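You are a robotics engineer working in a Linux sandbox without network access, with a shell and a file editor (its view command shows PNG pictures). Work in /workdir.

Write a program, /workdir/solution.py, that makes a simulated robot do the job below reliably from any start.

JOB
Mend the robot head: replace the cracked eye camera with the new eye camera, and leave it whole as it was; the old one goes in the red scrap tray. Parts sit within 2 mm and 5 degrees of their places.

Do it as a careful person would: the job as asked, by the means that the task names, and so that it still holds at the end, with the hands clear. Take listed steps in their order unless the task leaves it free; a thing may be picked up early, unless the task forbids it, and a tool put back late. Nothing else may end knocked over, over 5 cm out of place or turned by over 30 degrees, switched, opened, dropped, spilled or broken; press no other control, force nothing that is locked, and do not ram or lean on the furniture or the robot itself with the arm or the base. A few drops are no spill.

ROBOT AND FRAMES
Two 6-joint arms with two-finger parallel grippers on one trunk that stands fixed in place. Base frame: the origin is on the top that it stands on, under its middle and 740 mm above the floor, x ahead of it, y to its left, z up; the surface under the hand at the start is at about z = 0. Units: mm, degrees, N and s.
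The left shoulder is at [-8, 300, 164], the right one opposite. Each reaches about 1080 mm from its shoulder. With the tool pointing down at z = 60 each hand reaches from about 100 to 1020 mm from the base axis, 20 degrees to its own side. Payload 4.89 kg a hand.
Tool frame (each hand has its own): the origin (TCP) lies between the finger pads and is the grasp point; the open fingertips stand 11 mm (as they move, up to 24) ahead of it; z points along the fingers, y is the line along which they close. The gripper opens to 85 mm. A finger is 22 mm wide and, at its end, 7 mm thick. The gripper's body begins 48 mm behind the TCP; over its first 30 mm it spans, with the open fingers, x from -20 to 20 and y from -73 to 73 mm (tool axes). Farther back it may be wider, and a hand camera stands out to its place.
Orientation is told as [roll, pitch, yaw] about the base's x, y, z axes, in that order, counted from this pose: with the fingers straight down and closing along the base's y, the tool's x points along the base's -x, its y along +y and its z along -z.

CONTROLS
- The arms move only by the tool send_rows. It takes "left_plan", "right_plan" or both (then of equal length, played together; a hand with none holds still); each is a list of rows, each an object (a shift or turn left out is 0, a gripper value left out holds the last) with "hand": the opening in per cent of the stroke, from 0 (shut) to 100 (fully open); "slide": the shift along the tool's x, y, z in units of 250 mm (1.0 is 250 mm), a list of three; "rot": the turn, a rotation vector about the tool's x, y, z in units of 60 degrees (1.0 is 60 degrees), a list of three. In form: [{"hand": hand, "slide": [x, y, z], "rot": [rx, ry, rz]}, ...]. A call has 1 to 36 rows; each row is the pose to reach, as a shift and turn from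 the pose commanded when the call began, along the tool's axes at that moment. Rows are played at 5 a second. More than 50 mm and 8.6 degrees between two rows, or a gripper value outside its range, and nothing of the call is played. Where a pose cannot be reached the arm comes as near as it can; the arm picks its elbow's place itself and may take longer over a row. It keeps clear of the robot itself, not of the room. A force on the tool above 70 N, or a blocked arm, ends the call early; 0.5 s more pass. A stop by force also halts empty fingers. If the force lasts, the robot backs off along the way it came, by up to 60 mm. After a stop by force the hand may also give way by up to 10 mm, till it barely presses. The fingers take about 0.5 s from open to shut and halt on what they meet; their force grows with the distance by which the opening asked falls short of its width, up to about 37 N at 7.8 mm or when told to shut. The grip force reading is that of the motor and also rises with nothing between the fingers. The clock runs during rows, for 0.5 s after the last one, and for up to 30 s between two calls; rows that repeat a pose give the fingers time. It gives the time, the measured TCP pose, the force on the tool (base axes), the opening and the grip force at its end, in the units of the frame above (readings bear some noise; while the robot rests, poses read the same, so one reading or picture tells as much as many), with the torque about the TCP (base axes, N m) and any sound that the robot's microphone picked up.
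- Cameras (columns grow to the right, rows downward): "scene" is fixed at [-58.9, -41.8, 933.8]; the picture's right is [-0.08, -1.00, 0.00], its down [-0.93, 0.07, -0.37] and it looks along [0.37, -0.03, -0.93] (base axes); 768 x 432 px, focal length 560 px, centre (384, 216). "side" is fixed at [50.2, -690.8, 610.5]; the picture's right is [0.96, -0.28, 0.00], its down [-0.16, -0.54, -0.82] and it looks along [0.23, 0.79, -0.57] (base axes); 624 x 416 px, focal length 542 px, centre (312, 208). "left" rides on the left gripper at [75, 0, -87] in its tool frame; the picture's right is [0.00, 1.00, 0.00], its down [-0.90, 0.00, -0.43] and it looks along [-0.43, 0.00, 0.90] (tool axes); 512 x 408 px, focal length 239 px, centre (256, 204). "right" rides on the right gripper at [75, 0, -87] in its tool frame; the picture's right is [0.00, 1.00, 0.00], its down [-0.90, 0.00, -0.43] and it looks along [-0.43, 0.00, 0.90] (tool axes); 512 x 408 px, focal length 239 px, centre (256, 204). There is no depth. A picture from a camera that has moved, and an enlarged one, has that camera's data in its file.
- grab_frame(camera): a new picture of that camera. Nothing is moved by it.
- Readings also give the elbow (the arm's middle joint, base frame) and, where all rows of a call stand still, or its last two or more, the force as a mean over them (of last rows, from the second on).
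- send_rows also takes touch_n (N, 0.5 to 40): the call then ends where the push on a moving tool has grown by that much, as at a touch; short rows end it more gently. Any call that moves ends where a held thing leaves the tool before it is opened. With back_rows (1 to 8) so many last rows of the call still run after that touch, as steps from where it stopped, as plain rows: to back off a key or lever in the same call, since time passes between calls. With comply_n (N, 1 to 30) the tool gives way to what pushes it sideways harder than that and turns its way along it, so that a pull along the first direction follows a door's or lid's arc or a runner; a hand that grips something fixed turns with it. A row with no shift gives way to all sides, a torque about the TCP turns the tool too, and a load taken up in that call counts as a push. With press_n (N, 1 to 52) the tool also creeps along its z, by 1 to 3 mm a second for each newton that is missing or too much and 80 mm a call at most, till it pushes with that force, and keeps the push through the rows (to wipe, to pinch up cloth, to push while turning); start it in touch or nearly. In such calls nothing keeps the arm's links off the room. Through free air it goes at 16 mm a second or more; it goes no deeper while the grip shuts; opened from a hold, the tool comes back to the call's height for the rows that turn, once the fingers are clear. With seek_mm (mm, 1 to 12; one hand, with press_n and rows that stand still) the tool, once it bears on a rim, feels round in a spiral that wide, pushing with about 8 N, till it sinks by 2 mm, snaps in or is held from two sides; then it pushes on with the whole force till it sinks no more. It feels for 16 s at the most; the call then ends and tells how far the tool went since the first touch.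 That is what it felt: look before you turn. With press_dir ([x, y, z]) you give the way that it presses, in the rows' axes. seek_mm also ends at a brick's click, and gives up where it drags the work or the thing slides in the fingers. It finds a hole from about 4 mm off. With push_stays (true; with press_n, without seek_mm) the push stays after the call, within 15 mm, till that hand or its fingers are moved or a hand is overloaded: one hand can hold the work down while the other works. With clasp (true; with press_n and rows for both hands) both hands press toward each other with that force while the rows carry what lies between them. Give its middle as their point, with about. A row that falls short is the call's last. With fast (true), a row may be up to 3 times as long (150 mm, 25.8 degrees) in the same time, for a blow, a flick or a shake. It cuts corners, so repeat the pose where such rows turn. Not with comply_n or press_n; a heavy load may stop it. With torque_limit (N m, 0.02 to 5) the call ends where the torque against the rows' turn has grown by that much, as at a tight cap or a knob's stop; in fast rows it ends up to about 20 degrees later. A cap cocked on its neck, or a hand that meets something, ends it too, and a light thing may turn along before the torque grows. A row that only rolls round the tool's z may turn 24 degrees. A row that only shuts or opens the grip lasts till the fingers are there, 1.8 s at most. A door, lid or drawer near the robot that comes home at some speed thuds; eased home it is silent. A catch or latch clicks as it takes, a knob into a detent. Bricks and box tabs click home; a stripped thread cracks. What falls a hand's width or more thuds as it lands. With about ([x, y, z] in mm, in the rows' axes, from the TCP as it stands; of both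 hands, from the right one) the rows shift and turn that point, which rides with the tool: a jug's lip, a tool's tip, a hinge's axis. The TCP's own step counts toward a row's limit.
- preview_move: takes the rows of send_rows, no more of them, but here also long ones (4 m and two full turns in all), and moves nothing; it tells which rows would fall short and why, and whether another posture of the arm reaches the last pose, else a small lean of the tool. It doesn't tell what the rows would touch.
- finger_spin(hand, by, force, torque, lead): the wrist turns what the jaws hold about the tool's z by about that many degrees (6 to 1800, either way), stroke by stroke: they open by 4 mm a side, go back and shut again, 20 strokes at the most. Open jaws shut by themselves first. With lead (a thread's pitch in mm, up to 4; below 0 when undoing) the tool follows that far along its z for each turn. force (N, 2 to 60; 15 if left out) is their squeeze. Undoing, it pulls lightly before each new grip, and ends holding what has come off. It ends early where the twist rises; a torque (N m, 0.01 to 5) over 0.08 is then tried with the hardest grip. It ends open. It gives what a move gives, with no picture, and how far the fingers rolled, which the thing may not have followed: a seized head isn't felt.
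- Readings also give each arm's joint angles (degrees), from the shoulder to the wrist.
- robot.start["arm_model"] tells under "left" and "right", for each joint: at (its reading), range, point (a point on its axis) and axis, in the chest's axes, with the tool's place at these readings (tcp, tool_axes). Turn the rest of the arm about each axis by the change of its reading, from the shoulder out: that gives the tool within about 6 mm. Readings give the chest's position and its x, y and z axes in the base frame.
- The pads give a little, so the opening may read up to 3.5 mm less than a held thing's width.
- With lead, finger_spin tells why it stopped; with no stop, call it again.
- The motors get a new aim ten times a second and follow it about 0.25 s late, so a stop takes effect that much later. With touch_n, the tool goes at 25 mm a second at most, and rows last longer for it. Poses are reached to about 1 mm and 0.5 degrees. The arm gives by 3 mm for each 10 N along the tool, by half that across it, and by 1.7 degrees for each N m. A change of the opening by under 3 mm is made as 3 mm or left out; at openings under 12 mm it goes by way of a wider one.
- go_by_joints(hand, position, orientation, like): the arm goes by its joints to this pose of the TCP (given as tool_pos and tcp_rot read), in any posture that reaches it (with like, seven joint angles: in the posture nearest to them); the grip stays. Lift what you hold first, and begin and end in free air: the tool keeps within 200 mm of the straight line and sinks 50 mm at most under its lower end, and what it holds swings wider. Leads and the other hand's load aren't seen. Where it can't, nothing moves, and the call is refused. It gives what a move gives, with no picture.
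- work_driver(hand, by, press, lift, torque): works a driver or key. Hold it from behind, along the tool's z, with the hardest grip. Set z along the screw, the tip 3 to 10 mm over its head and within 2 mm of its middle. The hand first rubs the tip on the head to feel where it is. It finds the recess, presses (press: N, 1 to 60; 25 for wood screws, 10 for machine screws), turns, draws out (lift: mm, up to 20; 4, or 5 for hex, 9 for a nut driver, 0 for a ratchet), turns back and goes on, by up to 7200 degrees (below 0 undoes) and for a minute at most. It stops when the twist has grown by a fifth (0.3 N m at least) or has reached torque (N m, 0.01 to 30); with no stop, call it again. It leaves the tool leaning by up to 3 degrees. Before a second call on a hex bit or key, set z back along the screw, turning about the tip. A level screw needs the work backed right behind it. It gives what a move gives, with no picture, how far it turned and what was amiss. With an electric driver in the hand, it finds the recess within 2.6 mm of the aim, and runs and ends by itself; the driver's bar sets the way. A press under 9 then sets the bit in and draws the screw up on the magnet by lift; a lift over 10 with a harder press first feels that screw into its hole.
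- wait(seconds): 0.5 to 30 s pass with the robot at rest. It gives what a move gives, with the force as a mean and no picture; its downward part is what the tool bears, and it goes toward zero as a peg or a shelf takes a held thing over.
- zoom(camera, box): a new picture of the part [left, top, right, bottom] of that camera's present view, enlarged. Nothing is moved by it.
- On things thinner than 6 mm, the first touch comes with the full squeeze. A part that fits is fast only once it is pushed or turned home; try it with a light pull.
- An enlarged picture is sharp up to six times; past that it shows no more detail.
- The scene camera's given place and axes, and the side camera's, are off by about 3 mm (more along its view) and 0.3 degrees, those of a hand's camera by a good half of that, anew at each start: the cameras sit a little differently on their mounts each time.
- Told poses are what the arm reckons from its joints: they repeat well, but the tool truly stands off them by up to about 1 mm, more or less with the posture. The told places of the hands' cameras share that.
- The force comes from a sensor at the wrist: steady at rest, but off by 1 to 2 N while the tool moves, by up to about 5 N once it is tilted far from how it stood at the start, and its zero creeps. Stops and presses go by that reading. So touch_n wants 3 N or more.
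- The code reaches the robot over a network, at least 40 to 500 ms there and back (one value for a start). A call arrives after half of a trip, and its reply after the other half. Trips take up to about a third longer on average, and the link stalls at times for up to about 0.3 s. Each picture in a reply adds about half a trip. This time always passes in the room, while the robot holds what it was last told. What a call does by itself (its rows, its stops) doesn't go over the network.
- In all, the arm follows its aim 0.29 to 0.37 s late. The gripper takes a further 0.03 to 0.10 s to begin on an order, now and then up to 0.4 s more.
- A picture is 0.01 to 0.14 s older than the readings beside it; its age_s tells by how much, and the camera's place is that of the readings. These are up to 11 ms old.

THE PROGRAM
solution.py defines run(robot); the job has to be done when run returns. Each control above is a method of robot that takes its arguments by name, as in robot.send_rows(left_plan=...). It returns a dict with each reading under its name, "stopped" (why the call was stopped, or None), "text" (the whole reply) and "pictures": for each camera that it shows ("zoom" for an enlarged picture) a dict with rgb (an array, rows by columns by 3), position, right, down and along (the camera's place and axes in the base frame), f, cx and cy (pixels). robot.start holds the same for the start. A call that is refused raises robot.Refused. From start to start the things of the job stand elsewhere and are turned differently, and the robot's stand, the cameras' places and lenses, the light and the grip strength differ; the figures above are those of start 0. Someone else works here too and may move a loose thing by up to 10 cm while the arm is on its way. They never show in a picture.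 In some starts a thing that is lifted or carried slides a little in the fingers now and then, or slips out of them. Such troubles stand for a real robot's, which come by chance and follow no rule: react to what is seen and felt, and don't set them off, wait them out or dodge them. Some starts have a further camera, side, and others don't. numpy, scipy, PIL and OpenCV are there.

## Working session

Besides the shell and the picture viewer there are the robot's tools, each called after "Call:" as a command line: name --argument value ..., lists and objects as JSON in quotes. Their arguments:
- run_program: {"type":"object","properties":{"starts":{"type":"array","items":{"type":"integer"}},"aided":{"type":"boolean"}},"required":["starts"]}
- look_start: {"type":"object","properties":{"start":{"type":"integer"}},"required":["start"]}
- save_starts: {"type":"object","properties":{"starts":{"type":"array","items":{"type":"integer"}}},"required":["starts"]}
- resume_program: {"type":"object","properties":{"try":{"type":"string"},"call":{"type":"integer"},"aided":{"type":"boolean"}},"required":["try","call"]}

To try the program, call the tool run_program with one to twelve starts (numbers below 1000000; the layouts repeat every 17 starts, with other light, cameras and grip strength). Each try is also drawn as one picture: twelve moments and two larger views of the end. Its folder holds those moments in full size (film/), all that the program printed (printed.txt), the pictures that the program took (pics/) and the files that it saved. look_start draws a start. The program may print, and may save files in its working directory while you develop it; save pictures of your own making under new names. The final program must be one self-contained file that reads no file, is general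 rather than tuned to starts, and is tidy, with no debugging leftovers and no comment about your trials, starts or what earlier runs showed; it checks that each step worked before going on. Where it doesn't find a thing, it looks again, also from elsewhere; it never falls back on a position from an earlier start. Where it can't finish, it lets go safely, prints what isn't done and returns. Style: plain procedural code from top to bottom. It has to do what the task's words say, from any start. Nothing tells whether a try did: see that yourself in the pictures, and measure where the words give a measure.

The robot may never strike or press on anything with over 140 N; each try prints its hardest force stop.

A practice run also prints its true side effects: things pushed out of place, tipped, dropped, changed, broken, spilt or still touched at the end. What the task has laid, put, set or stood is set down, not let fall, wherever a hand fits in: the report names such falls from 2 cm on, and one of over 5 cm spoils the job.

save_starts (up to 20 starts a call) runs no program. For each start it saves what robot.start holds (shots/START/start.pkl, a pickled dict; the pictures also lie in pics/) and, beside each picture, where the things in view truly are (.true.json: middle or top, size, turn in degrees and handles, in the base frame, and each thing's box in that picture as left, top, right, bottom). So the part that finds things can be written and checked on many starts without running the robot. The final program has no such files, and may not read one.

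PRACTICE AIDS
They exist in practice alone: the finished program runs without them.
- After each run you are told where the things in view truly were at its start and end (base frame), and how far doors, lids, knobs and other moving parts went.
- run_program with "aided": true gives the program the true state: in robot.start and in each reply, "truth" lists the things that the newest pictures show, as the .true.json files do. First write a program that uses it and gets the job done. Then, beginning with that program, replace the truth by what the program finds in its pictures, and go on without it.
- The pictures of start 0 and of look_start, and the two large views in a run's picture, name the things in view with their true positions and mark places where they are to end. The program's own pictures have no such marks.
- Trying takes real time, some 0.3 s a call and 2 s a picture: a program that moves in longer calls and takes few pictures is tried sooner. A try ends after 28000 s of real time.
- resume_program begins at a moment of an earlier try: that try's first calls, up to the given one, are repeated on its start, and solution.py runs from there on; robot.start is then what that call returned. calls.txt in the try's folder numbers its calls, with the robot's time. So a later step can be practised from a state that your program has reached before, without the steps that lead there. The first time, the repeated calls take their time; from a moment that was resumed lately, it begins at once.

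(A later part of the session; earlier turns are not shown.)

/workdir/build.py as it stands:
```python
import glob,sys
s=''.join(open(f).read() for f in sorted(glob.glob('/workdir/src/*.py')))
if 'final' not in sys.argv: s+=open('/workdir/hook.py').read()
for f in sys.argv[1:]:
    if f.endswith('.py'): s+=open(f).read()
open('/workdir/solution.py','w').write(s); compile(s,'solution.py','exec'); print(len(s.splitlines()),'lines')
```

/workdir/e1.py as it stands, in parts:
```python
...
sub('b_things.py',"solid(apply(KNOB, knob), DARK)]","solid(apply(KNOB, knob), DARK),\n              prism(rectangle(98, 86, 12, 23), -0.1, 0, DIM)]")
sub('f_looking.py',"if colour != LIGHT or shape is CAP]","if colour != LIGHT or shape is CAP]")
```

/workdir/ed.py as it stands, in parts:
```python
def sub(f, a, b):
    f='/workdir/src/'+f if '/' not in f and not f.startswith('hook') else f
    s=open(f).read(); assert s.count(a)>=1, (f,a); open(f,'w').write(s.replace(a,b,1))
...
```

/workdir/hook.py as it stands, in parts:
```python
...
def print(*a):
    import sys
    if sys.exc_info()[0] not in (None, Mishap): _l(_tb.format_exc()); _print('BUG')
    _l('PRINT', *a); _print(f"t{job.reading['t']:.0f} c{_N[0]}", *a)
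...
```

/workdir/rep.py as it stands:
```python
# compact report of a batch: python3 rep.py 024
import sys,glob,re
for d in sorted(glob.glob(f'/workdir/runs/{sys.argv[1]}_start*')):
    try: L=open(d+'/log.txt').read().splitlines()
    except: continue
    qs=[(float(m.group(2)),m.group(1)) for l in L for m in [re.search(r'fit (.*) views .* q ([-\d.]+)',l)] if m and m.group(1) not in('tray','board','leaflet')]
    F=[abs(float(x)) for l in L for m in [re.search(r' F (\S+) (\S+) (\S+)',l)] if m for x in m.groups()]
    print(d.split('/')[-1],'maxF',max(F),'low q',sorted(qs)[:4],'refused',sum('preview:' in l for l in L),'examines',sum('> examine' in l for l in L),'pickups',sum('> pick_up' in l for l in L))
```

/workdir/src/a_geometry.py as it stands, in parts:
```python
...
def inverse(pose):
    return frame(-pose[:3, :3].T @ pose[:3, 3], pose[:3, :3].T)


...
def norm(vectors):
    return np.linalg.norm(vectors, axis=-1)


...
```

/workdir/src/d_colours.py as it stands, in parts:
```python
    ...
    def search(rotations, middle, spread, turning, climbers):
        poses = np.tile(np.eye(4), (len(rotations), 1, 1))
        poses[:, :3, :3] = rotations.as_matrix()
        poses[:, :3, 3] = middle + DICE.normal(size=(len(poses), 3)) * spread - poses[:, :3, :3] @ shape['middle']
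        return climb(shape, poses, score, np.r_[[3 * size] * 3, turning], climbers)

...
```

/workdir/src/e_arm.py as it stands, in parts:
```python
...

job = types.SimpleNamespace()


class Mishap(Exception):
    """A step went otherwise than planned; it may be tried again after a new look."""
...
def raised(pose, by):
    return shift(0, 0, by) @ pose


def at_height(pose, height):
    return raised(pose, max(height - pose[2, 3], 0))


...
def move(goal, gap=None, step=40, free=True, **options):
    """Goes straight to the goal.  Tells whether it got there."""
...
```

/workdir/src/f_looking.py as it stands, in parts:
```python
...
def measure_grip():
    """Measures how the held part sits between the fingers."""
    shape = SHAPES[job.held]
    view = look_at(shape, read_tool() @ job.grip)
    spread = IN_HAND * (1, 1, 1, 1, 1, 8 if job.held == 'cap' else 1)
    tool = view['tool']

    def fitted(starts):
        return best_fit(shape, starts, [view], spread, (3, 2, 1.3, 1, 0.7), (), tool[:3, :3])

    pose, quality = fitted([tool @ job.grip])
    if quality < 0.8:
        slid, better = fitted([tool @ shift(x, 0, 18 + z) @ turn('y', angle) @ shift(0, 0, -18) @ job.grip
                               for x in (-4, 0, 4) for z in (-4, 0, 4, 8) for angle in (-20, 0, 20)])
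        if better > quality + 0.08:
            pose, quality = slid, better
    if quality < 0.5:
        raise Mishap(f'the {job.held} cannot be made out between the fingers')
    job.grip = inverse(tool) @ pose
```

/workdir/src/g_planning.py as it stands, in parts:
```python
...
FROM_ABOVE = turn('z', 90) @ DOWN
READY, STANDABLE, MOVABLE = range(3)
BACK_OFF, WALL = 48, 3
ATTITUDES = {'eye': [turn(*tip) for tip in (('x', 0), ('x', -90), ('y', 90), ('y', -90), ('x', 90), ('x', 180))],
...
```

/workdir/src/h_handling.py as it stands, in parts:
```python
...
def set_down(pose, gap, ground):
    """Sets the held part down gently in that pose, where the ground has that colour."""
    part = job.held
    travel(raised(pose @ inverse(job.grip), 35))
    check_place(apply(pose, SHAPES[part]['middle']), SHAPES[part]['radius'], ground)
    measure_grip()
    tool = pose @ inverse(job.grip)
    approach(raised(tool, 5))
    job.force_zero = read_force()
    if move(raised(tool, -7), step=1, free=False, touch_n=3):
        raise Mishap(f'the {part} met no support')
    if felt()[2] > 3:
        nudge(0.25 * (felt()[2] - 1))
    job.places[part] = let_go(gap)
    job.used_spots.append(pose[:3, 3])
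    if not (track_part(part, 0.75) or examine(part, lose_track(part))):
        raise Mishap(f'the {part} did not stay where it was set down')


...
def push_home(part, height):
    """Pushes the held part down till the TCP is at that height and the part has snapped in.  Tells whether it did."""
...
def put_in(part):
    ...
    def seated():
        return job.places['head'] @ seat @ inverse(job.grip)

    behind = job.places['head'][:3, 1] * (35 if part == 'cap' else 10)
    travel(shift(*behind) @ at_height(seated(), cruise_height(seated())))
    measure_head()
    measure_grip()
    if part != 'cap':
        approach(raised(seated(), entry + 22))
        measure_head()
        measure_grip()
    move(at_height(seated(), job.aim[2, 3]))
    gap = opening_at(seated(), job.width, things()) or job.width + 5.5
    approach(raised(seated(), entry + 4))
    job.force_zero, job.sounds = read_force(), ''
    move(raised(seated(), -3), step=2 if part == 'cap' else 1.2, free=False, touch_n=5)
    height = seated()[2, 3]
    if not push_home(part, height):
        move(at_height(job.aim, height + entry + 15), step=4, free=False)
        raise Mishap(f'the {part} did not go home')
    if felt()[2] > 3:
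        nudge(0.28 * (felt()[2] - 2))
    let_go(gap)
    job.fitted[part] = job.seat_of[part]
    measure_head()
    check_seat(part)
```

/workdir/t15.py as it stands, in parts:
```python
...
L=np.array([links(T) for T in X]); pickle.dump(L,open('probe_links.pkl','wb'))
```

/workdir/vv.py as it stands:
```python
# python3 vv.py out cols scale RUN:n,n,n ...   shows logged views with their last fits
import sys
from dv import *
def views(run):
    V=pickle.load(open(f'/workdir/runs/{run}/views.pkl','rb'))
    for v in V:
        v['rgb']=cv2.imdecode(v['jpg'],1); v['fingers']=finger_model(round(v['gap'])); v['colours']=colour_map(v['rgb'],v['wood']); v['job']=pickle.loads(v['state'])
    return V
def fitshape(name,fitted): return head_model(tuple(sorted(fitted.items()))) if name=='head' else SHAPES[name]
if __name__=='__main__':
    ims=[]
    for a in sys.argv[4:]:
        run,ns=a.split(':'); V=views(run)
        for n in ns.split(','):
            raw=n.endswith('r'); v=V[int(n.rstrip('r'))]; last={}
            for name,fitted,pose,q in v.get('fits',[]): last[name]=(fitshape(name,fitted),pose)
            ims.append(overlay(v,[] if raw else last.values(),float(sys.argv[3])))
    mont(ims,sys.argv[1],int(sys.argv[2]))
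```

```bash
cd /workdir && python3 rep.py 025; grep -v preview runs/025_start45/log.txt | grep -v 'fit \(head\|tray\|board\|leaflet\)' | grep -v '   play' | sed -n '/> make_handy new eye/,/> pull_out left/p' | cut -c1-160; echo ...; grep -v preview runs/025_start45/log.txt | grep -v 'fit \(head\|tray\|board\|leaflet\)' | sed -n '/c21[0-9]\] > make_handy/,/c281\] PRINT/p' | cut -c1-200
```

```text
025_start40 maxF 19.0 low q [(0.78, 'cracked eye'), (0.81, 'cap'), (0.81, 'cap'), (0.81, 'cracked eye')] refused 12 examines 1 pickups 6
025_start41 maxF 18.4 low q [(0.75, 'cracked eye'), (0.75, 'cracked eye'), (0.76, 'cracked eye'), (0.8, 'cap')] refused 0 examines 2 pickups 5
025_start42 maxF 20.8 low q [(-0.48, 'new eye'), (0.74, 'cracked eye'), (0.76, 'cap'), (0.76, 'cap')] refused 7 examines 4 pickups 8
025_start43 maxF 19.7 low q [(0.75, 'cracked eye'), (0.76, 'cracked eye'), (0.76, 'new eye'), (0.82, 'cap')] refused 1 examines 1 pickups 6
025_start44 maxF 15.7 low q [(0.71, 'cap'), (0.71, 'cap'), (0.76, 'cap'), (0.76, 'cap')] refused 0 examines 1 pickups 6
025_start45 maxF 8.4 low q [(0.77, 'cracked eye'), (0.78, 'head'), (0.78, 'head'), (0.78, 'head')] refused 6 examines 2 pickups 4
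[28 c30] > make_handy new eye
[28 c30] > locate new eye
[28 c30]   stray ['319.9 -263.3 18.9 s0.55', '355.0 -275.0 11.0 s0.09']
[28 c30] > examine new eye
[38 c42]   loose at 319.9 -263.3 18.9
[38 c42]   fit new eye views [7, 8, 9] q 0.92 -> 320.1 -261.2 22.8 98.4 -89.1 162.0 moved 0.0 0.0
[38 c43]   grasp new eye use 2 width 31 gap 42 in part 14.5 -0.0 -4.0 90.0 0.0 90.0 lean 1
[38 c43] > pick_up new eye
[38 c44]   grasp new eye use 2 width 31 gap 42 in part 14.5 -0.0 -4.0 90.0 0.0 90.0 lean 1
[51 c48]   fit new eye views [10] q 0.93 -> 320.5 -261.4 22.7 82.0 -88.7 178.7 moved 0.4 0.6
[58 c53]   fit new eye views [11] q 0.96 -> 320.9 -261.7 47.0 77.7 -88.8 -177.4 moved 0.8 0.2
[58 c53]   grip 15.0 -0.5 -3.7 89.9 -0.1 90.0
[58 c55] > set_down
[66 c59]   fit new eye views [13] q 0.95 -> 200.9 -179.6 46.6 -32.4 -89.9 -47.8 moved 0.0 0.1
[66 c59]   grip 15.1 -0.5 -3.7 89.9 -0.1 90.2
[74 c64]   fit new eye views [14] q 0.94 -> 200.0 -180.1 11.5 76.8 -89.0 -156.6 moved 0.7 1.1
[74 c65]   grasp new eye use 1 width 30 gap 41 in part 16.8 -6.0 5.1 0.0 60.0 0.0 lean 30
[74 c65] > pick_up new eye
[74 c66]   grasp new eye use 1 width 30 gap 41 in part 16.8 -6.0 5.1 0.0 60.0 0.0 lean 30
[86 c71]   fit new eye views [15] q 0.94 -> 199.5 -180.6 11.9 -3.7 -89.4 -76.1 moved 0.9 1.1
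[93 c76]   fit new eye views [16] q 0.93 -> 199.2 -180.6 36.6 6.2 -88.2 -86.0 moved 0.5 1.4
[93 c76]   grip 16.8 -5.6 5.1 -0.0 58.7 0.2
[93 c79] > set_down
[99 c84]   fit new eye views [18] q 0.93 -> 169.3 -139.6 55.1 -0.2 0.1 -40.3 moved 0.1 0.3
[99 c84]   grip 16.9 -5.6 5.1 0.2 58.6 0.7
[108 c89]   fit new eye views [19] q 0.95 -> 169.6 -140.2 19.5 -0.3 -0.9 -39.5 moved 0.7 1.2
[108 c90]   grasp new eye use 0 width 24 gap 35 in part 0.0 0.0 15.1 0.0 0.0 90.0 lean 1
[108 c90] > pull_out left ear
[253 c214] > make_handy new eye
[253 c215]   grasp new eye use 0 width 24 gap 35 in part 0.0 0.0 15.1 0.0 0.0 90.0 lean 1
[253 c215] > pick_up new eye
[253 c216]   grasp new eye use 0 width 24 gap 35 in part 0.0 0.0 15.1 0.0 0.0 90.0 lean 1
[261 c221]   fit new eye views [46] q 0.90 -> 169.6 -139.9 19.2 0.6 -0.1 -39.6 moved 0.5 1.2
[268 c225] PRINT Trouble: the fingers did not close on the new eye as they should.
[268 c225] > recover
[275 c228] > survey
[282 c240] > locate new eye
[282 c240]   stray ['105.0 -215.0 11.0 s0.55', '375.0 -435.0 11.0 s0.18', '334.7 -114.0 81.5 s0.11']
[282 c240] > examine new eye
[292 c252]   loose at 105.0 -215.0 11.0
[292 c252]   fit new eye views [50, 51, 52] q 0.87 -> 105.1 -219.3 18.0 32.2 -0.7 -37.9 moved 0.0 0.0
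[292 c252] > make_handy new eye
[292 c256]   grasp new eye use 1 width 24 gap 35 in part 0.0 11.5 9.7 0.0 50.0 90.0 lean 18
[292 c256] > pick_up new eye
[292 c260]   grasp new eye use 1 width 24 gap 35 in part 0.0 11.5 9.7 0.0 50.0 90.0 lean 18
[308 c265]   fit new eye views [53] q 0.93 -> 105.4 -219.4 17.4 32.7 -0.1 -38.0 moved 0.6 0.8
[316 c270]   fit new eye views [54] q 0.80 -> 105.7 -219.5 43.1 32.0 -0.1 -37.7 moved 0.9 0.8
[316 c270]   fit new eye views [54] q 0.90 -> 107.0 -218.7 33.3 24.0 -0.3 -37.4 moved 11.9 28.8
[316 c270]   grip -0.6 12.1 20.1 0.1 41.2 89.6
[316 c274] > set_down
[323 c279]   fit new eye views [56] q 0.88 -> 161.4 -164.0 53.5 0.6 -0.0 -79.8 moved 0.6 0.8
[323 c279]   grip -0.7 12.5 20.6 0.1 42.0 89.6
[329 c281] PRINT Trouble: the new eye met no support.
[329 c281] > recover
[336 c284] > survey
[346 c297] > make_handy new eye
[346 c300] > set_down
[355 c305]   fit new eye views [61] q 0.86 -> 170.1 -138.0 55.2 0.2 -0.1 -119.9 moved 0.3 0.3
[355 c305]   grip -0.8 12.7 20.2 0.1 42.3 89.6
[360 c307] PRINT Trouble: the new eye met no support.
[360 c307] > recover
[368 c310] > survey
[378 c323] > make_handy new eye
[378 c326] > set_down
[387 c331]   fit new eye views [66] q 0.87 -> 170.9 -137.9 54.3 -0.1 -0.0 -120.1 moved 0.3 0.1
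[387 c331]   grip -0.8 12.6 20.0 0.1 42.3 89.7
[392 c333] PRINT Trouble: the new eye met no support.
[392 c333] > recover
[400 c336] > survey
[410 c349] > make_handy new eye
[410 c352] > set_down
[419 c357]   fit new eye views [71] q 0.88 -> 170.8 -138.1 54.2 -0.0 -0.0 -119.9 moved 0.1 0.1
[419 c357]   grip -0.7 12.6 20.0 0.2 42.2 89.7
[425 c359] PRINT Trouble: the new eye met no support.
[425 c359] > recover
[432 c362] > survey
[442 c375] > make_handy new eye
[442 c378] > set_down
[451 c383]   fit new eye views [76] q 0.86 -> 170.7 -138.1 54.1 0.3 -0.0 -120.3 moved 0.1 0.1
[451 c383]   grip -0.6 12.6 19.9 0.2 42.3 89.7
[457 c385] PRINT Trouble: the new eye met no support.
[457 c385] > recover
[464 c388] > survey
[474 c401] > make_handy new eye
[474 c404] > set_down
[483 c409]   fit new eye views [81] q 0.87 -> 170.4 -138.0 54.6 0.2 0.3 -120.0 moved 0.1 0.1
[483 c409]   grip -0.7 12.6 19.9 0.3 42.3 89.8
[489 c411] PRINT Trouble: the new eye met no support.
[489 c411] > recover
[496 c414] > survey
[506 c427] > make_handy new eye
[506 c430] > set_down
[515 c435]   fit new eye views [86] q 0.91 -> 170.8 -137.5 55.1 0.0 -0.3 -119.7 moved 0.5 0.4
[515 c435]   grip -0.1 12.5 19.7 0.7 42.3 89.9
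[521 c437] PRINT Trouble: the new eye met no support.
[521 c437] PRINT Not done: plug the new eye in; put the cap on; put the right ear on; put the left ear on.
[521 c440] > set_down
[524 c444]   fit new eye views [88] q 0.91 -> 170.4 -138.9 54.7 -0.2 -0.2 -119.8 moved 0.3 0.4
[524 c444]   grip 0.0 12.5 19.4 1.2 42.3 89.9
[530 c446] PRINT Trouble: the new eye met no support.
...
[253 c214] > make_handy new eye
[253 c215]   grasp new eye use 0 width 24 gap 35 in part 0.0 0.0 15.1 0.0 0.0 90.0 lean 1
[253 c215] > pick_up new eye
[253 c216]   grasp new eye use 0 width 24 gap 35 in part 0.0 0.0 15.1 0.0 0.0 90.0 lean 1
[255 c218]    play n3   to 271.9 151.7 150.8 0.1 1.7 -10.0 err 0.3 0.3 0.5 0.0d F 0.4 0.1 -0.6 T -0.01 0.05 0.00 gap 34.8/None 0.0N
[257 c219]    play n9   to 169.1 -139.3 150.8 -0.9 0.3 50.5 err 0.2 0.1 0.2 0.4d F -0.5 0.5 -0.3 T -0.07 -0.07 0.00 gap 34.8/35 0.1N
[261 c220]    play n3  {'touch_n': 7} to 169.1 -139.3 82.6 -0.9 0.3 50.5 err 0.3 -0.1 0.3 0.3d F -0.2 0.8 0.1 T -0.10 -0.03 0.02 gap 34.8/35 0.1N
[261 c221]   fit new eye views [46] q 0.90 -> 169.6 -139.9 19.2 0.6 -0.1 -39.6 moved 0.5 1.2
[262 c222]    play n2   to 169.1 -140.3 82.2 -0.1 -0.6 50.4 err -0.0 -0.3 -0.2 0.3d F -0.8 0.5 0.2 T -0.06 -0.11 0.01 gap 34.8/None 0.0N
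[265 c223]    play n3  {'touch_n': 7} to 169.5 -140.0 34.2 -0.1 -0.6 50.4 err -0.2 -0.2 0.2 0.3d F -0.7 1.0 0.1 T -0.14 -0.10 0.02 gap 34.8/None 0.1N
[267 c224]    play n3 C  to 169.4 -140.1 34.3 -0.1 -0.6 50.3 err -0.1 -0.1 0.1 0.2d F -0.7 0.7 0.2 T -0.09 -0.11 0.02 gap 0.0/0 22.6N
[268 c225]    play n3 C  to 169.4 -140.1 34.3 -0.1 -0.6 50.3 err -0.1 -0.1 0.0 0.2d F -0.7 1.1 0.1 T -0.16 -0.09 0.03 gap 32.0/32 0.0N
[268 c225] PRINT Trouble: the fingers did not close on the new eye as they should.
[268 c225] > recover
[269 c227]    play n2 C {'touch_n': 15} to 169.4 -140.1 34.3 -0.1 -0.6 50.3 err -0.1 -0.1 0.1 0.2d F -0.7 0.9 -0.1 T -0.12 -0.10 0.02 gap 32.0/None 0.0N
[275 c228]    play n13 C {'touch_n': 15} to 169.4 -140.1 150.6 -0.1 -0.6 50.3 err 0.3 -0.1 0.3 0.2d F -0.4 0.5 -0.6 T -0.06 -0.06 0.00 gap 32.0/None 0.1N
[275 c228] > survey
[277 c231]    play n8   to 265.0 -290.0 262.0 0.0 0.0 0.0 err 0.7 0.6 0.1 0.1d F -0.7 -0.4 -0.3 T 0.07 -0.10 0.00 gap 85.2/85 0.1N
[280 c235]    play n6   to 265.0 -70.0 262.0 0.0 0.0 0.0 err -0.2 -0.1 -0.2 0.0d F 0.1 -0.4 -0.6 T 0.08 -0.01 0.00 gap 85.2/85 0.1N
[282 c239]    play n6   to 265.0 150.0 262.0 0.0 0.0 0.0 err 0.8 -0.1 -0.5 0.0d F 0.0 -0.2 0.0 T 0.04 -0.01 0.00 gap 85.2/85 0.1N
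[282 c240] > locate new eye
[282 c240]   stray ['105.0 -215.0 11.0 s0.55', '375.0 -435.0 11.0 s0.18', '334.7 -114.0 81.5 s0.11']
[282 c240] > examine new eye
[286 c243]    play n11   to 86.5 -215.0 170.0 0.0 0.0 0.0 err -0.1 0.0 -0.6 0.2d F -0.4 -0.2 0.5 T 0.05 -0.04 0.01 gap 85.2/85 0.0N
[289 c247]    play n11   to 100.2 -197.1 170.0 0.0 0.0 -75.0 err 0.6 -0.3 0.1 0.4d F -1.0 0.1 0.0 T -0.01 -0.15 0.01 gap 85.2/85 0.1N
[292 c251]    play n7   to 141.3 -152.1 170.0 0.0 0.0 -120.0 err -0.1 0.0 -0.1 0.2d F 0.2 -0.1 -0.6 T 0.01 0.02 0.01 gap 85.2/85 0.0N
[292 c252]   loose at 105.0 -215.0 11.0
[292 c252]   fit new eye views [50, 51, 52] q 0.87 -> 105.1 -219.3 18.0 32.2 -0.7 -37.9 moved 0.0 0.0
[292 c252] > make_handy new eye
[292 c256]   grasp new eye use 1 width 24 gap 35 in part 0.0 11.5 9.7 0.0 50.0 90.0 lean 18
[292 c256] > pick_up new eye
[292 c260]   grasp new eye use 1 width 24 gap 35 in part 0.0 11.5 9.7 0.0 50.0 90.0 lean 18
[302 c262]    play n17   to 123.7 -188.6 157.5 -10.1 7.7 1.2 err -0.3 -0.3 -0.0 0.2d F -0.1 -0.2 0.1 T 0.04 -0.02 0.01 gap 35.2/35 0.1N
[304 c263]    play n8   to 116.4 -203.7 152.4 -0.7 17.8 51.9 err 0.3 -0.1 0.0 0.2d F -0.1 -0.3 0.6 T 0.08 -0.03 0.00 gap 35.2/35 0.1N
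[308 c264]    play n3  {'touch_n': 7} to 116.4 -203.7 78.0 -0.7 17.8 51.9 err -0.0 -0.4 0.5 0.2d F -0.6 -0.5 0.7 T 0.11 -0.11 0.02 gap 35.2/35 0.1N
[308 c265]   fit new eye views [53] q 0.93 -> 105.4 -219.4 17.4 32.7 -0.1 -38.0 moved 0.6 0.8
[310 c266]    play n2   to 116.9 -204.6 77.7 -0.1 17.3 52.0 err 0.3 0.2 0.0 0.2d F -0.1 -0.4 0.4 T 0.06 -0.03 0.02 gap 35.2/None 0.0N
[312 c267]    play n3  {'touch_n': 7} to 108.2 -215.9 31.8 -0.1 17.3 52.0 err -0.1 -0.3 -0.0 0.2d F 0.7 -0.1 0.8 T 0.04 0.06 -0.02 gap 35.2/None 0.1N
[314 c268]    play n3 C  to 108.1 -215.9 31.8 -0.1 17.3 52.0 err -0.0 -0.3 -0.0 0.2d F 0.0 -0.1 0.7 T 0.05 -0.04 0.02 gap 24.0/0 27.7N
[316 c269]    play n7  {'touch_n': 12} to 108.1 -215.9 56.8 -0.1 17.3 52.0 err -0.1 0.1 -0.2 0.2d F -0.1 -0.6 0.4 T 0.11 -0.05 -0.02 gap 24.0/None 27.1N
[316 c270]   fit new eye views [54] q 0.80 -> 105.7 -219.5 43.1 32.0 -0.1 -37.7 moved 0.9 0.8
[316 c270]   fit new eye views [54] q 0.90 -> 107.0 -218.7 33.3 24.0 -0.3 -37.4 moved 11.9 28.8
[316 c270]   grip -0.6 12.1 20.1 0.1 41.2 89.6
[316 c274] > set_down
[319 c276]    play n2  {'touch_n': 10} to 108.1 -215.9 74.5 -0.1 17.3 52.0 err -0.2 -0.1 0.2 0.2d F -0.3 0.1 -0.3 T -0.01 -0.06 0.01 gap 24.0/None 27.8N
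[323 c277]    play n11  {'touch_n': 10} to 172.9 -161.2 74.5 0.1 41.2 9.6 err 0.4 0.2 -0.2 0.2d F 0.2 0.6 0.7 T -0.07 -0.12 0.03 gap 24.0/None 27.8N
[323 c279]   fit new eye views [56] q 0.88 -> 161.4 -164.0 53.5 0.6 -0.0 -79.8 moved 0.6 0.8
[323 c279]   grip -0.7 12.5 20.6 0.1 42.0 89.6
[326 c280]    play n2  {'touch_n': 7} to 173.4 -161.0 45.0 0.1 42.0 9.6 err -0.3 -0.1 -0.1 0.3d F 0.2 0.6 2.3 T -0.04 -0.26 0.06 gap 24.0/None 27.9N
[329 c281]    play n13 C {'touch_n': 3} to 173.4 -161.0 33.0 0.1 42.0 9.6 err 0.1 -0.2 0.1 0.3d F 0.2 0.9 1.6 T -0.07 -0.20 0.07 gap 24.0/None 27.6N
[329 c281] PRINT Trouble: the new eye met no support.
```

```bash
cd /workdir && python3 vv.py m1.png 4 0.9 025_start45:53,54,54r,56,56r,61r,86,88r; python3 - <<'E'
from vv import *
V=views('025_start45')
for n in (53,54,56,61,86,88):
    print(n,V[n]['tool'][:3,3].round(1),[(t['centre'],t.get('turn',t.get('turned'))) for t in V[n]['truth'] if t['name']=='eye camera'])
print([t for t in V[54]['truth'] if t['name']=='eye camera'])
E
```

```text
53 [ 116.7 -204.2   78.6] [([311.0, -56.0, 89.0], None), ([103.0, -222.0, 12.0], None)]
54 [ 108.2 -216.    56.6] [([311.0, -56.0, 89.0], None), ([104.0, -222.0, 37.0], None)]
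56 [ 173.4 -161.1   74.2] [([311.0, -56.0, 89.0], None), ([159.0, -164.0, 59.0], None)]
61 [ 181.4 -143.5   75.4] [([311.0, -56.0, 89.0], None), ([168.0, -136.0, 60.0], None)]
86 [ 181.7 -143.6   74.7] [([311.0, -56.0, 89.0], None), ([169.0, -136.0, 60.0], None)]
88 [ 181.3 -145.1   74.1] [([311.0, -56.0, 89.0], None), ([168.0, -137.0, 59.0], None)]
[{'name': 'eye camera', 'centre': [311.0, -56.0, 89.0], 'size': [24.0, 30.0, 31.0], 'yaw': -109.0, 'tilt': 0, 'foot_top_z': [73.0, 104.0]}, {'name': 'eye camera', 'centre': [104.0, -222.0, 37.0], 'size': [24.0, 30.0, 31.0], 'yaw': -38.0, 'tilt': 33, 'foot_top_z': [15.0, 58.0]}]
```

View /workdir/m1.png

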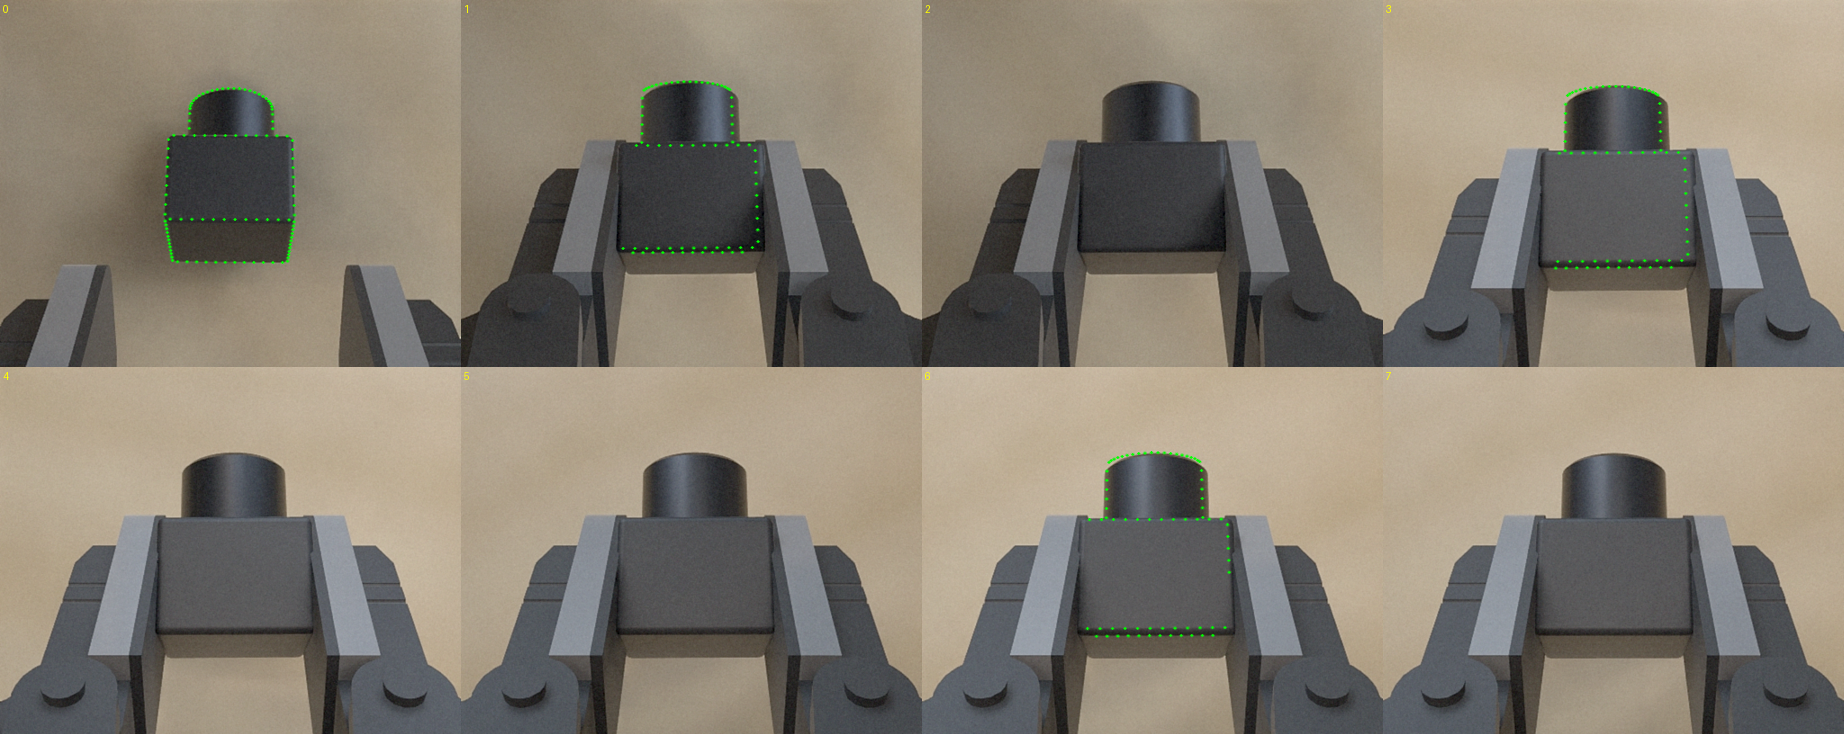

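```bash
cd /workdir && cat > t21.py <<'E'
import glob,re,numpy as np
from scipy.spatial.transform import Rotation as R
n=0
for d in sorted(glob.glob('runs/01[5-9]_*')+glob.glob('runs/02?_*')):
    try: L=open(d+'/log.txt').read().splitlines()
    except: continue
    last=None
    for i,l in enumerate(L):
        m=re.search(r'  grasp (.*) use .* in part (.*) lean',l)
        if m: last=np.array(m.group(2).split(),float); part=m.group(1); k=0
        m=re.search(r'  grip (.*)',l)
        if m and last is not None:
            g=np.array(m.group(1).split(),float); n+=1; k+=1
            dist=np.linalg.norm(g[:3]-last[:3]); ang=np.degrees((R.from_euler('xyz',g[3:],degrees=True).inv()*R.from_euler('xyz',last[3:],degrees=True)).magnitude())
            if dist>2.8 or ang>5:
                qs=[re.search(r'views \[(\d+)\] q (\S+)',x).groups() for x in L[i-2:i] if 'fit' in x and 'head' not in x]
                print(d[5:],part,k,'d',(g[:3]-last[:3]).round(1),'ang',round(ang),qs)
            last=g
print(n)
E
python3 t21.py
```

```text
015_start1 new eye 2 d [4.5 0.2 0.6] ang 2 [('13', '0.94')]
015_start14 new eye 1 d [-3.8  0.2 -0.4] ang 4 [('33', '0.91')]
016_start0 cracked eye 1 d [0.  1.6 4.1] ang 6 [('44', '0.77'), ('44', '0.78')]
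016_start12 new eye 1 d [5.4 0.2 1.3] ang 2 [('16', '0.95')]
016_start4 new eye 2 d [-0.1  4.3  2. ] ang 3 [('21', '0.90')]
016_start5 new eye 1 d [ 3.6  0.4 -1.1] ang 3 [('16', '0.92')]
017_start0 right ear 2 d [0.3 0.1 4.3] ang 1 [('84', '0.94')]
017_start4 new eye 2 d [5.1 0.1 0.3] ang 3 [('13', '0.96')]
018_start10 new eye 2 d [ 1.3 -0.3  7. ] ang 1 [('18', '0.87')]
020_start18 new eye 2 d [ 3.  -0.2  0.4] ang 2 [('13', '0.95')]
020_start19 new eye 2 d [0.  1.8 2.6] ang 4 [('68', '0.94')]
022_start21 new eye 2 d [ 3.4 -0.1  1.7] ang 3 [('13', '0.94')]
022_start21 left ear 2 d [0.  0.  2.9] ang 0 [('27', '0.95')]
022_start22 new eye 2 d [ 2.9 -0.1 -0.2] ang 0 [('18', '0.94')]
023_start25 cap 1 d [-0.2  0.2 13. ] ang 0 [('42', '0.44'), ('42', '0.86')]
024_start35 new eye 2 d [0.  2.9 1. ] ang 7 [('57', '0.95')]
024_start39 new eye 2 d [0.8 0.2 2.8] ang 1 [('18', '0.93')]
025_start44 new eye 2 d [-0.2 -0.2  2.8] ang 4 [('18', '0.88')]
025_start45 new eye 1 d [-0.6  0.6 10.4] ang 9 [('54', '0.80'), ('54', '0.90')]
951
```

```bash
cd /workdir && python3 - <<'E'
from ed import *
sub('f_looking.py','''    """Measures how the held part sits between the fingers."""''','''    """Measures how the held part sits between the fingers.  If it cannot be made out, it must be taken anew."""''')
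sub('f_looking.py','''    if quality < 0.8:
        slid''','''    if quality < 0.68:
        slid''')
sub('f_looking.py','''        if better > quality + 0.08:''','''        if better > quality + 0.15:''')
sub('f_looking.py','''    if quality < 0.5:
        raise Mishap(f'the {job.held} cannot be made out between the fingers')
    job.grip = inverse(tool) @ pose
''','''    if quality < 0.5:
        job.use = MOVABLE
    else:
        job.grip = inverse(tool) @ pose
''')
sub('h_handling.py','''    if move(raised(tool, -7), step=1, free=False, touch_n=3):''','''    if all(move(raised(tool, -depth), step=1, free=False, touch_n=3) for depth in (7, 20)):''')
sub('h_handling.py','''    move(at_height(seated(), job.aim[2, 3]))
''','''    if job.use != READY:
        raise Mishap(f'the {part} cannot be made out between the fingers')
    move(at_height(seated(), job.aim[2, 3]))
''')
sub('h_handling.py','''    if not push_home(part, height):
''','''    if not push_home(part, height):
        job.use = MOVABLE
''')
sub('g_planning.py','''READY, STANDABLE, MOVABLE = range(3)
''','')
sub('e_arm.py','''
job = types.SimpleNamespace()''','''# What a grasp is good for: to put the part into its seat, to stand it upright, or only to move it.
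READY, STANDABLE, MOVABLE = range(3)

job = types.SimpleNamespace()''')
E
grep -v preview runs/025_start42/log.txt | grep -v 'fit \(head\|tray\|board\|leaflet\)' | grep -v '   play' | sed -n '/c6[0-9]\]/,/pull_out left/p' | cut -c1-140 | head -24;  grep -v preview runs/025_start42/log.txt | grep -B5 'cap slipped' | cut -c1-170
```

```text
[82 c61]   fit new eye views [13] q 0.95 -> 379.4 -130.2 46.7 -168.5 -89.9 -171.7 moved 0.1 0.2
[82 c61]   grip 16.1 -5.8 -3.8 -170.2 89.4 -170.0
[92 c66]   fit new eye views [14] q 0.94 -> 378.7 -130.8 12.3 178.6 -89.3 -158.8 moved 0.5 0.6
[92 c67]   grasp new eye use 1 width 30 gap 41 in part 15.7 -6.0 11.0 0.0 55.0 0.0 lean 36
[92 c67] > pick_up new eye
[92 c68]   grasp new eye use 1 width 30 gap 41 in part 15.7 -6.0 11.0 0.0 55.0 0.0 lean 36
[103 c73]   fit new eye views [15] q -0.48 -> 378.7 -130.8 12.3 178.6 -89.3 -158.8 moved 0.0 0.0
[103 c73] PRINT Trouble: the new eye is not where it was.
[103 c73] > recover
[112 c76] > survey
[121 c88] > locate new eye
[121 c88]   stray ['425.0 -225.0 11.0 s0.47', '175.0 -35.0 11.0 s0.12', '325.0 -15.0 11.0 s0.09']
[121 c88] > examine new eye
[135 c100]   loose at 425.0 -225.0 11.0
[135 c100]   fit new eye views [19, 20, 21] q 0.85 -> 421.5 -221.3 11.9 101.0 -89.2 -83.8 moved 0.0 0.0
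[135 c100] > make_handy new eye
[135 c101]   grasp new eye use 1 width 30 gap 41 in part 16.6 -6.0 9.6 0.0 60.0 0.0 lean 30
[135 c101] > pick_up new eye
[135 c102]   grasp new eye use 1 width 30 gap 41 in part 16.6 -6.0 9.6 0.0 60.0 0.0 lean 30
[154 c108]   fit new eye views [22] q 0.94 -> 421.2 -221.4 12.2 15.5 -89.4 1.5 moved 0.5 1.0
[163 c113]   fit new eye views [23] q 0.96 -> 421.1 -221.6 36.8 5.8 -88.2 11.4 moved 1.9 1.2
[163 c113]   grip 18.3 -5.9 9.6 0.1 58.8 0.2
[163 c125] > set_down
[176 c131]   fit new eye views [25] q 0.93 -> 431.0 -313.6 55.2 -0.1 -0.2 -79.8 moved 0.1 0.1
[447 c320]   fit cap views [65] q 0.76 -> 385.5 -134.7 24.3 0.1 -0.1 -80.0 moved 22.0 20.0
[447 c320]   grip -0.0 -11.6 63.3 0.1 -0.0 89.9
[447 c320] > put_in cap
[452 c323]    play n3 C  to 374.1 -136.8 189.5 -0.2 0.0 9.9 err 0.1 0.1 -0.2 0.1d F -0.6 0.0 -0.2 T 0.00 -0.11 -0.01 gap 45.6/46.0 0.0N
[452 c323]    play n5   to 374.0 -136.7 189.3 -0.1 -0.1 10.0 err 0.2 -0.0 0.0 0.2d F -0.6 0.0 -0.2 T 0.00 -0.11 -0.01 gap 45.6/None 0.0N
[452 c323] PRINT Trouble: the cap slipped out of the fingers.
```

```bash
cd /workdir && python3 build.py && python3 -c "import solution" && rm -f log.txt
```

```text
1866 lines
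```

Call:
run_program --starts '[46,47,48,49,50,45]' --aided true

```text
start 46: the program ran to its end; ended at 1252 s after 904 calls; force stops 0; side effects: none; picture: runs/026_start46/film.png
truly, at the start (base frame, mm): robot head middle [216.0, 10.0, 56.0], turned -159.0 degrees; skull cap middle [225.0, -11.0, 101.0], turned -159.0 degrees; eye camera middle [142.0, -232.0, 23.0], turned 170.0 degrees; pointed ear middle [264.0, -20.0, 127.0], turned -159.0 degrees; pointed ear middle [202.0, -44.0, 127.0], turned -159.0 degrees; head scrap top [176.0, 208.0, 4.0], turned -70.0 degrees; head leaflet middle [481.0, 108.0, 133.0], turned -86.0 degrees; spare eye board middle [184.0, -213.0, 14.0], turned -82.0 degrees; motor card board middle [490.0, 240.0, 614.0], turned -90.0 degrees; red scrap tray middle [176.0, 208.0, 14.0], turned -70.0 degrees; fuse and relay board middle [490.0, -240.0, 614.0], turned -90.0 degrees; leg controller chassis middle [490.0, 0.0, 645.0], turned 0.0 degrees
truly, at the end (base frame, mm): robot head middle [216.0, 10.0, 56.0], turned -159.0 degrees; skull cap middle [335.0, -375.0, 29.0], turned -160.0 degrees; eye camera middle [232.0, 28.0, 89.0], turned -159.0 degrees; eye camera middle [267.0, 150.0, 16.0], turned -90.0 degrees; pointed ear middle [424.0, -194.0, 27.0], turned -140.0 degrees; pointed ear middle [325.0, -95.0, 27.0], turned 20.0 degrees; cracked eye camera middle [188.0, 184.0, 16.0], turned -60.0 degrees; head scrap top [176.0, 208.0, 4.0], turned -70.0 degrees; head leaflet middle [481.0, 108.0, 133.0], turned -86.0 degrees; spare eye board middle [184.0, -213.0, 14.0], turned -82.0 degrees; motor card board middle [490.0, 240.0, 614.0], turned -90.0 degrees; red scrap tray middle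 [176.0, 208.0, 14.0], turned -70.0 degrees; fuse and relay board middle [490.0, -240.0, 614.0], turned -90.0 degrees
t315 c232 Trouble: the new eye is not where it was.
t509 c372 Trouble: the new eye could not be stood up.
t689 c501 Trouble: the new eye could not be stood up.
t862 c628 Trouble: the new eye could not be stood up.
t1061 c769 Trouble: the new eye could not be stood up.
t1200 c867 Trouble: there is no place to set the new eye down.
t1218 c882 Trouble: there is no place to set the new eye down.
t1228 c896 Trouble: there is no place to set the new eye down.
t1228 c896 Not done: plug the new eye in; put the cap on; put the right ear on; put the left ear on.
t1228 c896 Trouble: there is no place to set the new eye down.
calls 904 views 191 real 2253s

start 47: the program ran to its end; ended at 467 s after 396 calls; force stops 0; side effects: none; picture: runs/026_start47/film.png
truly, at the start (base frame, mm): robot head middle [208.0, -101.0, 56.0], turned -56.0 degrees; skull cap middle [228.0, -88.0, 101.0], turned -56.0 degrees; eye camera middle [188.0, -89.0, 89.0], turned -56.0 degrees; eye camera middle [224.0, -411.0, 12.0], turned -38.0 degrees; pointed ear middle [228.0, -48.0, 127.0], turned -56.0 degrees; pointed ear middle [264.0, -103.0, 127.0], turned -56.0 degrees; cracked eye camera middle [211.0, -124.0, 89.0], turned -56.0 degrees; head scrap top [251.0, 186.0, 4.0], turned -123.0 degrees; head leaflet middle [538.0, -12.0, 133.0], turned -82.0 degrees; red scrap tray middle [251.0, 186.0, 14.0], turned -123.0 degrees; spare eye board middle [207.0, -308.0, 14.0], turned -73.0 degrees; leg controller chassis middle [540.0, -100.0, 645.0], turned 0.0 degrees; motor card board middle [540.0, 140.0, 614.0], turned -90.0 degrees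; purple motor card middle [482.0, 109.0, 635.0], turned -90.0 degrees; purple motor card middle [482.0, 53.0, 635.0], turned -90.0 degrees; purple motor card middle [482.0, 165.0, 635.0], turned -90.0 degrees
truly, at the end (base frame, mm): robot head middle [208.0, -101.0, 56.0], turned -56.0 degrees; skull cap middle [228.0, -88.0, 101.0], turned -57.0 degrees; eye camera middle [188.0, -89.0, 89.0], turned -56.0 degrees; eye camera middle [211.0, -124.0, 89.0], turned -57.0 degrees; pointed ear middle [228.0, -48.0, 127.0], turned -56.0 degrees; pointed ear middle [264.0, -103.0, 127.0], turned -56.0 degrees; cracked eye camera middle [244.0, 181.0, 16.0], turned -60.0 degrees; head scrap top [251.0, 186.0, 4.0], turned -123.0 degrees; spare eye board middle [207.0, -308.0, 14.0], turned -73.0 degrees; red scrap tray middle [251.0, 186.0, 14.0], turned -123.0 degrees; head leaflet middle [538.0, -12.0, 133.0], turned -82.0 degrees; purple motor card middle [482.0, 221.0, 635.0], turned -90.0 degrees; motor card board middle [540.0, 140.0, 614.0], turned -90.0 degrees; purple motor card middle [482.0, 165.0, 635.0], turned -90.0 degrees; orange clamp bar middle [548.0, 140.0, 623.0], turned -90.0 degrees; black thumb nut middle [598.0, 170.0, 619.0], turned -90.0 degrees
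t316 c263 Trouble: the cap is not where it was.
t462 c391 The head is mended and the cracked eye is in the tray.
calls 396 views 83 real 909s

start 48: the program ran to its end; ended at 469 s after 383 calls; force stops 0; side effects: none; picture: runs/026_start48/film.png
truly, at the start (base frame, mm): robot head middle [290.0, -69.0, 56.0], turned -70.0 degrees; skull cap middle [311.0, -61.0, 101.0], turned -70.0 degrees; eye camera middle [272.0, -53.0, 89.0], turned -70.0 degrees; eye camera middle [198.0, -358.0, 23.0], turned -20.0 degrees; pointed ear middle [321.0, -22.0, 127.0], turned -70.0 degrees; pointed ear middle [343.0, -84.0, 127.0], turned -70.0 degrees; cracked eye camera middle [287.0, -92.0, 89.0], turned -70.0 degrees; head scrap top [196.0, 125.0, 4.0], turned -75.0 degrees; head leaflet middle [537.0, -74.0, 133.0], turned -82.0 degrees; red scrap tray middle [196.0, 125.0, 14.0], turned -75.0 degrees; spare eye board middle [217.0, -330.0, 14.0], turned -72.0 degrees; leg controller chassis middle [540.0, -100.0, 645.0], turned 0.0 degrees; motor card board middle [540.0, 140.0, 614.0], turned -90.0 degrees; purple motor card middle [482.0, 109.0, 635.0], turned -90.0 degrees; purple motor card middle [482.0, 53.0, 635.0], turned -90.0 degrees; purple motor card middle [482.0, 165.0, 635.0], turned -90.0 degrees
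truly, at the end (base frame, mm): robot head middle [290.0, -69.0, 56.0], turned -70.0 degrees; skull cap middle [311.0, -60.0, 101.0], turned -70.0 degrees; eye camera middle [272.0, -53.0, 89.0], turned -70.0 degrees; eye camera middle [287.0, -92.0, 89.0], turned -70.0 degrees; pointed ear middle [321.0, -22.0, 127.0], turned -70.0 degrees; pointed ear middle [343.0, -84.0, 127.0], turned -70.0 degrees; cracked eye camera middle [187.0, 119.0, 16.0], turned -60.0 degrees; head scrap top [196.0, 125.0, 4.0], turned -75.0 degrees; spare eye board middle [217.0, -330.0, 14.0], turned -72.0 degrees; head leaflet middle [537.0, -74.0, 133.0], turned -82.0 degrees; purple motor card middle [482.0, 221.0, 635.0], turned -90.0 degrees; red scrap tray middle [196.0, 125.0, 14.0], turned -75.0 degrees; motor card board middle [540.0, 140.0, 614.0], turned -90.0 degrees; purple motor card middle [482.0, 165.0, 635.0], turned -90.0 degrees; orange clamp bar middle [548.0, 140.0, 623.0], turned -90.0 degrees; black thumb nut middle [598.0, 170.0, 619.0], turned -90.0 degrees
t319 c257 Trouble: the cap is not where it was.
t464 c378 The head is mended and the cracked eye is in the tray.
calls 383 views 83 real 853s

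start 49: the program ran to its end; ended at 410 s after 331 calls; force stops 0; side effects: none; picture: runs/026_start49/film.png
truly, at the start (base frame, mm): robot head middle [186.0, -117.0, 56.0], turned -127.0 degrees; skull cap middle [205.0, -130.0, 101.0], turned -127.0 degrees; eye camera middle [190.0, -93.0, 89.0], turned -127.0 degrees; eye camera middle [252.0, -285.0, 23.0], turned 91.0 degrees; pointed ear middle [242.0, -117.0, 127.0], turned -127.0 degrees; pointed ear middle [202.0, -170.0, 127.0], turned -127.0 degrees; cracked eye camera middle [165.0, -127.0, 89.0], turned -127.0 degrees; head scrap top [194.0, 163.0, 4.0], turned -84.0 degrees; head leaflet middle [530.0, -73.0, 133.0], turned -77.0 degrees; spare eye board middle [239.0, -336.0, 14.0], turned -98.0 degrees; red scrap tray middle [194.0, 163.0, 14.0], turned -84.0 degrees; purple motor card middle [482.0, 110.0, 635.0], turned -90.0 degrees; motor card board middle [540.0, 140.0, 614.0], turned -90.0 degrees
truly, at the end (base frame, mm): robot head middle [186.0, -117.0, 56.0], turned -127.0 degrees; skull cap middle [205.0, -130.0, 101.0], turned -126.0 degrees; eye camera middle [190.0, -93.0, 89.0], turned -127.0 degrees; eye camera middle [165.0, -127.0, 90.0], turned -127.0 degrees; pointed ear middle [242.0, -117.0, 127.0], turned -127.0 degrees; pointed ear middle [203.0, -170.0, 127.0], turned -126.0 degrees; cracked eye camera middle [196.0, 160.0, 16.0], turned -81.0 degrees; head scrap top [194.0, 163.0, 4.0], turned -84.0 degrees; spare eye board middle [239.0, -336.0, 14.0], turned -98.0 degrees; head leaflet middle [530.0, -73.0, 133.0], turned -77.0 degrees; red scrap tray middle [194.0, 163.0, 14.0], turned -84.0 degrees; motor card board middle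 [540.0, 140.0, 614.0], turned -90.0 degrees; purple motor card middle [482.0, 110.0, 635.0], turned -90.0 degrees
t404 c326 The head is mended and the cracked eye is in the tray.
calls 331 views 71 real 758s

start 50: the program ran to its end; ended at 584 s after 505 calls; force stops 0; side effects: none; picture: runs/026_start50/film.png
truly, at the start (base frame, mm): robot head middle [348.0, -124.0, 56.0], turned -90.0 degrees; skull cap middle [371.0, -124.0, 101.0], turned -90.0 degrees; eye camera middle [337.0, -103.0, 89.0], turned -90.0 degrees; eye camera middle [219.0, -345.0, 15.0], turned -137.0 degrees; pointed ear middle [393.0, -91.0, 127.0], turned -90.0 degrees; pointed ear middle [393.0, -157.0, 127.0], turned -90.0 degrees; cracked eye camera middle [337.0, -145.0, 89.0], turned -90.0 degrees; head scrap top [248.0, 169.0, 4.0], turned -77.0 degrees; spare eye board middle [291.0, -267.0, 14.0], turned -94.0 degrees; head leaflet middle [604.0, -71.0, 133.0], turned -88.0 degrees; red scrap tray middle [248.0, 169.0, 14.0], turned -77.0 degrees
truly, at the end (base frame, mm): robot head middle [348.0, -124.0, 56.0], turned -90.0 degrees; skull cap middle [371.0, -124.0, 101.0], turned -90.0 degrees; eye camera middle [337.0, -103.0, 89.0], turned -90.0 degrees; eye camera middle [337.0, -145.0, 89.0], turned -90.0 degrees; pointed ear middle [393.0, -91.0, 127.0], turned -90.0 degrees; pointed ear middle [393.0, -157.0, 127.0], turned -90.0 degrees; cracked eye camera middle [235.0, 166.0, 16.0], turned -80.0 degrees; head scrap top [248.0, 169.0, 4.0], turned -77.0 degrees; spare eye board middle [291.0, -267.0, 14.0], turned -94.0 degrees; red scrap tray middle [248.0, 169.0, 14.0], turned -77.0 degrees; head leaflet middle [604.0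, -71.0, 133.0], turned -88.0 degrees
t288 c246 Trouble: the cap slipped out of the fingers.
t579 c500 The head is mended and the cracked eye is in the tray.
calls 505 views 108 real 1062s

start 45: the program ran to its end; ended at 412 s after 349 calls; force stops 0; side effects: none; picture: runs/026_start45/film.png
truly, at the start (base frame, mm): robot head middle [315.0, -79.0, 56.0], turned -109.0 degrees; skull cap middle [337.0, -87.0, 101.0], turned -109.0 degrees; eye camera middle [311.0, -56.0, 89.0], turned -109.0 degrees; eye camera middle [314.0, -265.0, 23.0], turned 108.0 degrees; pointed ear middle [368.0, -62.0, 127.0], turned -109.0 degrees; pointed ear middle [347.0, -125.0, 127.0], turned -109.0 degrees; cracked eye camera middle [298.0, -95.0, 89.0], turned -109.0 degrees; head scrap top [266.0, 153.0, 4.0], turned -58.0 degrees; spare eye board middle [299.0, -316.0, 14.0], turned -89.0 degrees; motor card board middle [590.0, 190.0, 614.0], turned -90.0 degrees; red scrap tray middle [266.0, 153.0, 14.0], turned -58.0 degrees; head leaflet middle [572.0, -47.0, 133.0], turned -88.0 degrees
truly, at the end (base frame, mm): robot head middle [315.0, -79.0, 56.0], turned -109.0 degrees; skull cap middle [337.0, -87.0, 101.0], turned -109.0 degrees; eye camera middle [311.0, -56.0, 89.0], turned -109.0 degrees; eye camera middle [298.0, -95.0, 89.0], turned -109.0 degrees; pointed ear middle [368.0, -63.0, 127.0], turned -109.0 degrees; pointed ear middle [347.0, -125.0, 127.0], turned -109.0 degrees; cracked eye camera middle [254.0, 156.0, 16.0], turned -100.0 degrees; head scrap top [266.0, 153.0, 4.0], turned -58.0 degrees; spare eye board middle [299.0, -316.0, 14.0], turned -89.0 degrees; red scrap tray middle [266.0, 153.0, 14.0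], turned -58.0 degrees; head leaflet middle [572.0, -47.0, 133.0], turned -88.0 degrees; motor card board middle [590.0, 190.0, 614.0], turned -90.0 degrees
t407 c344 The head is mended and the cracked eye is in the tray.
calls 349 views 76 real 807s
```

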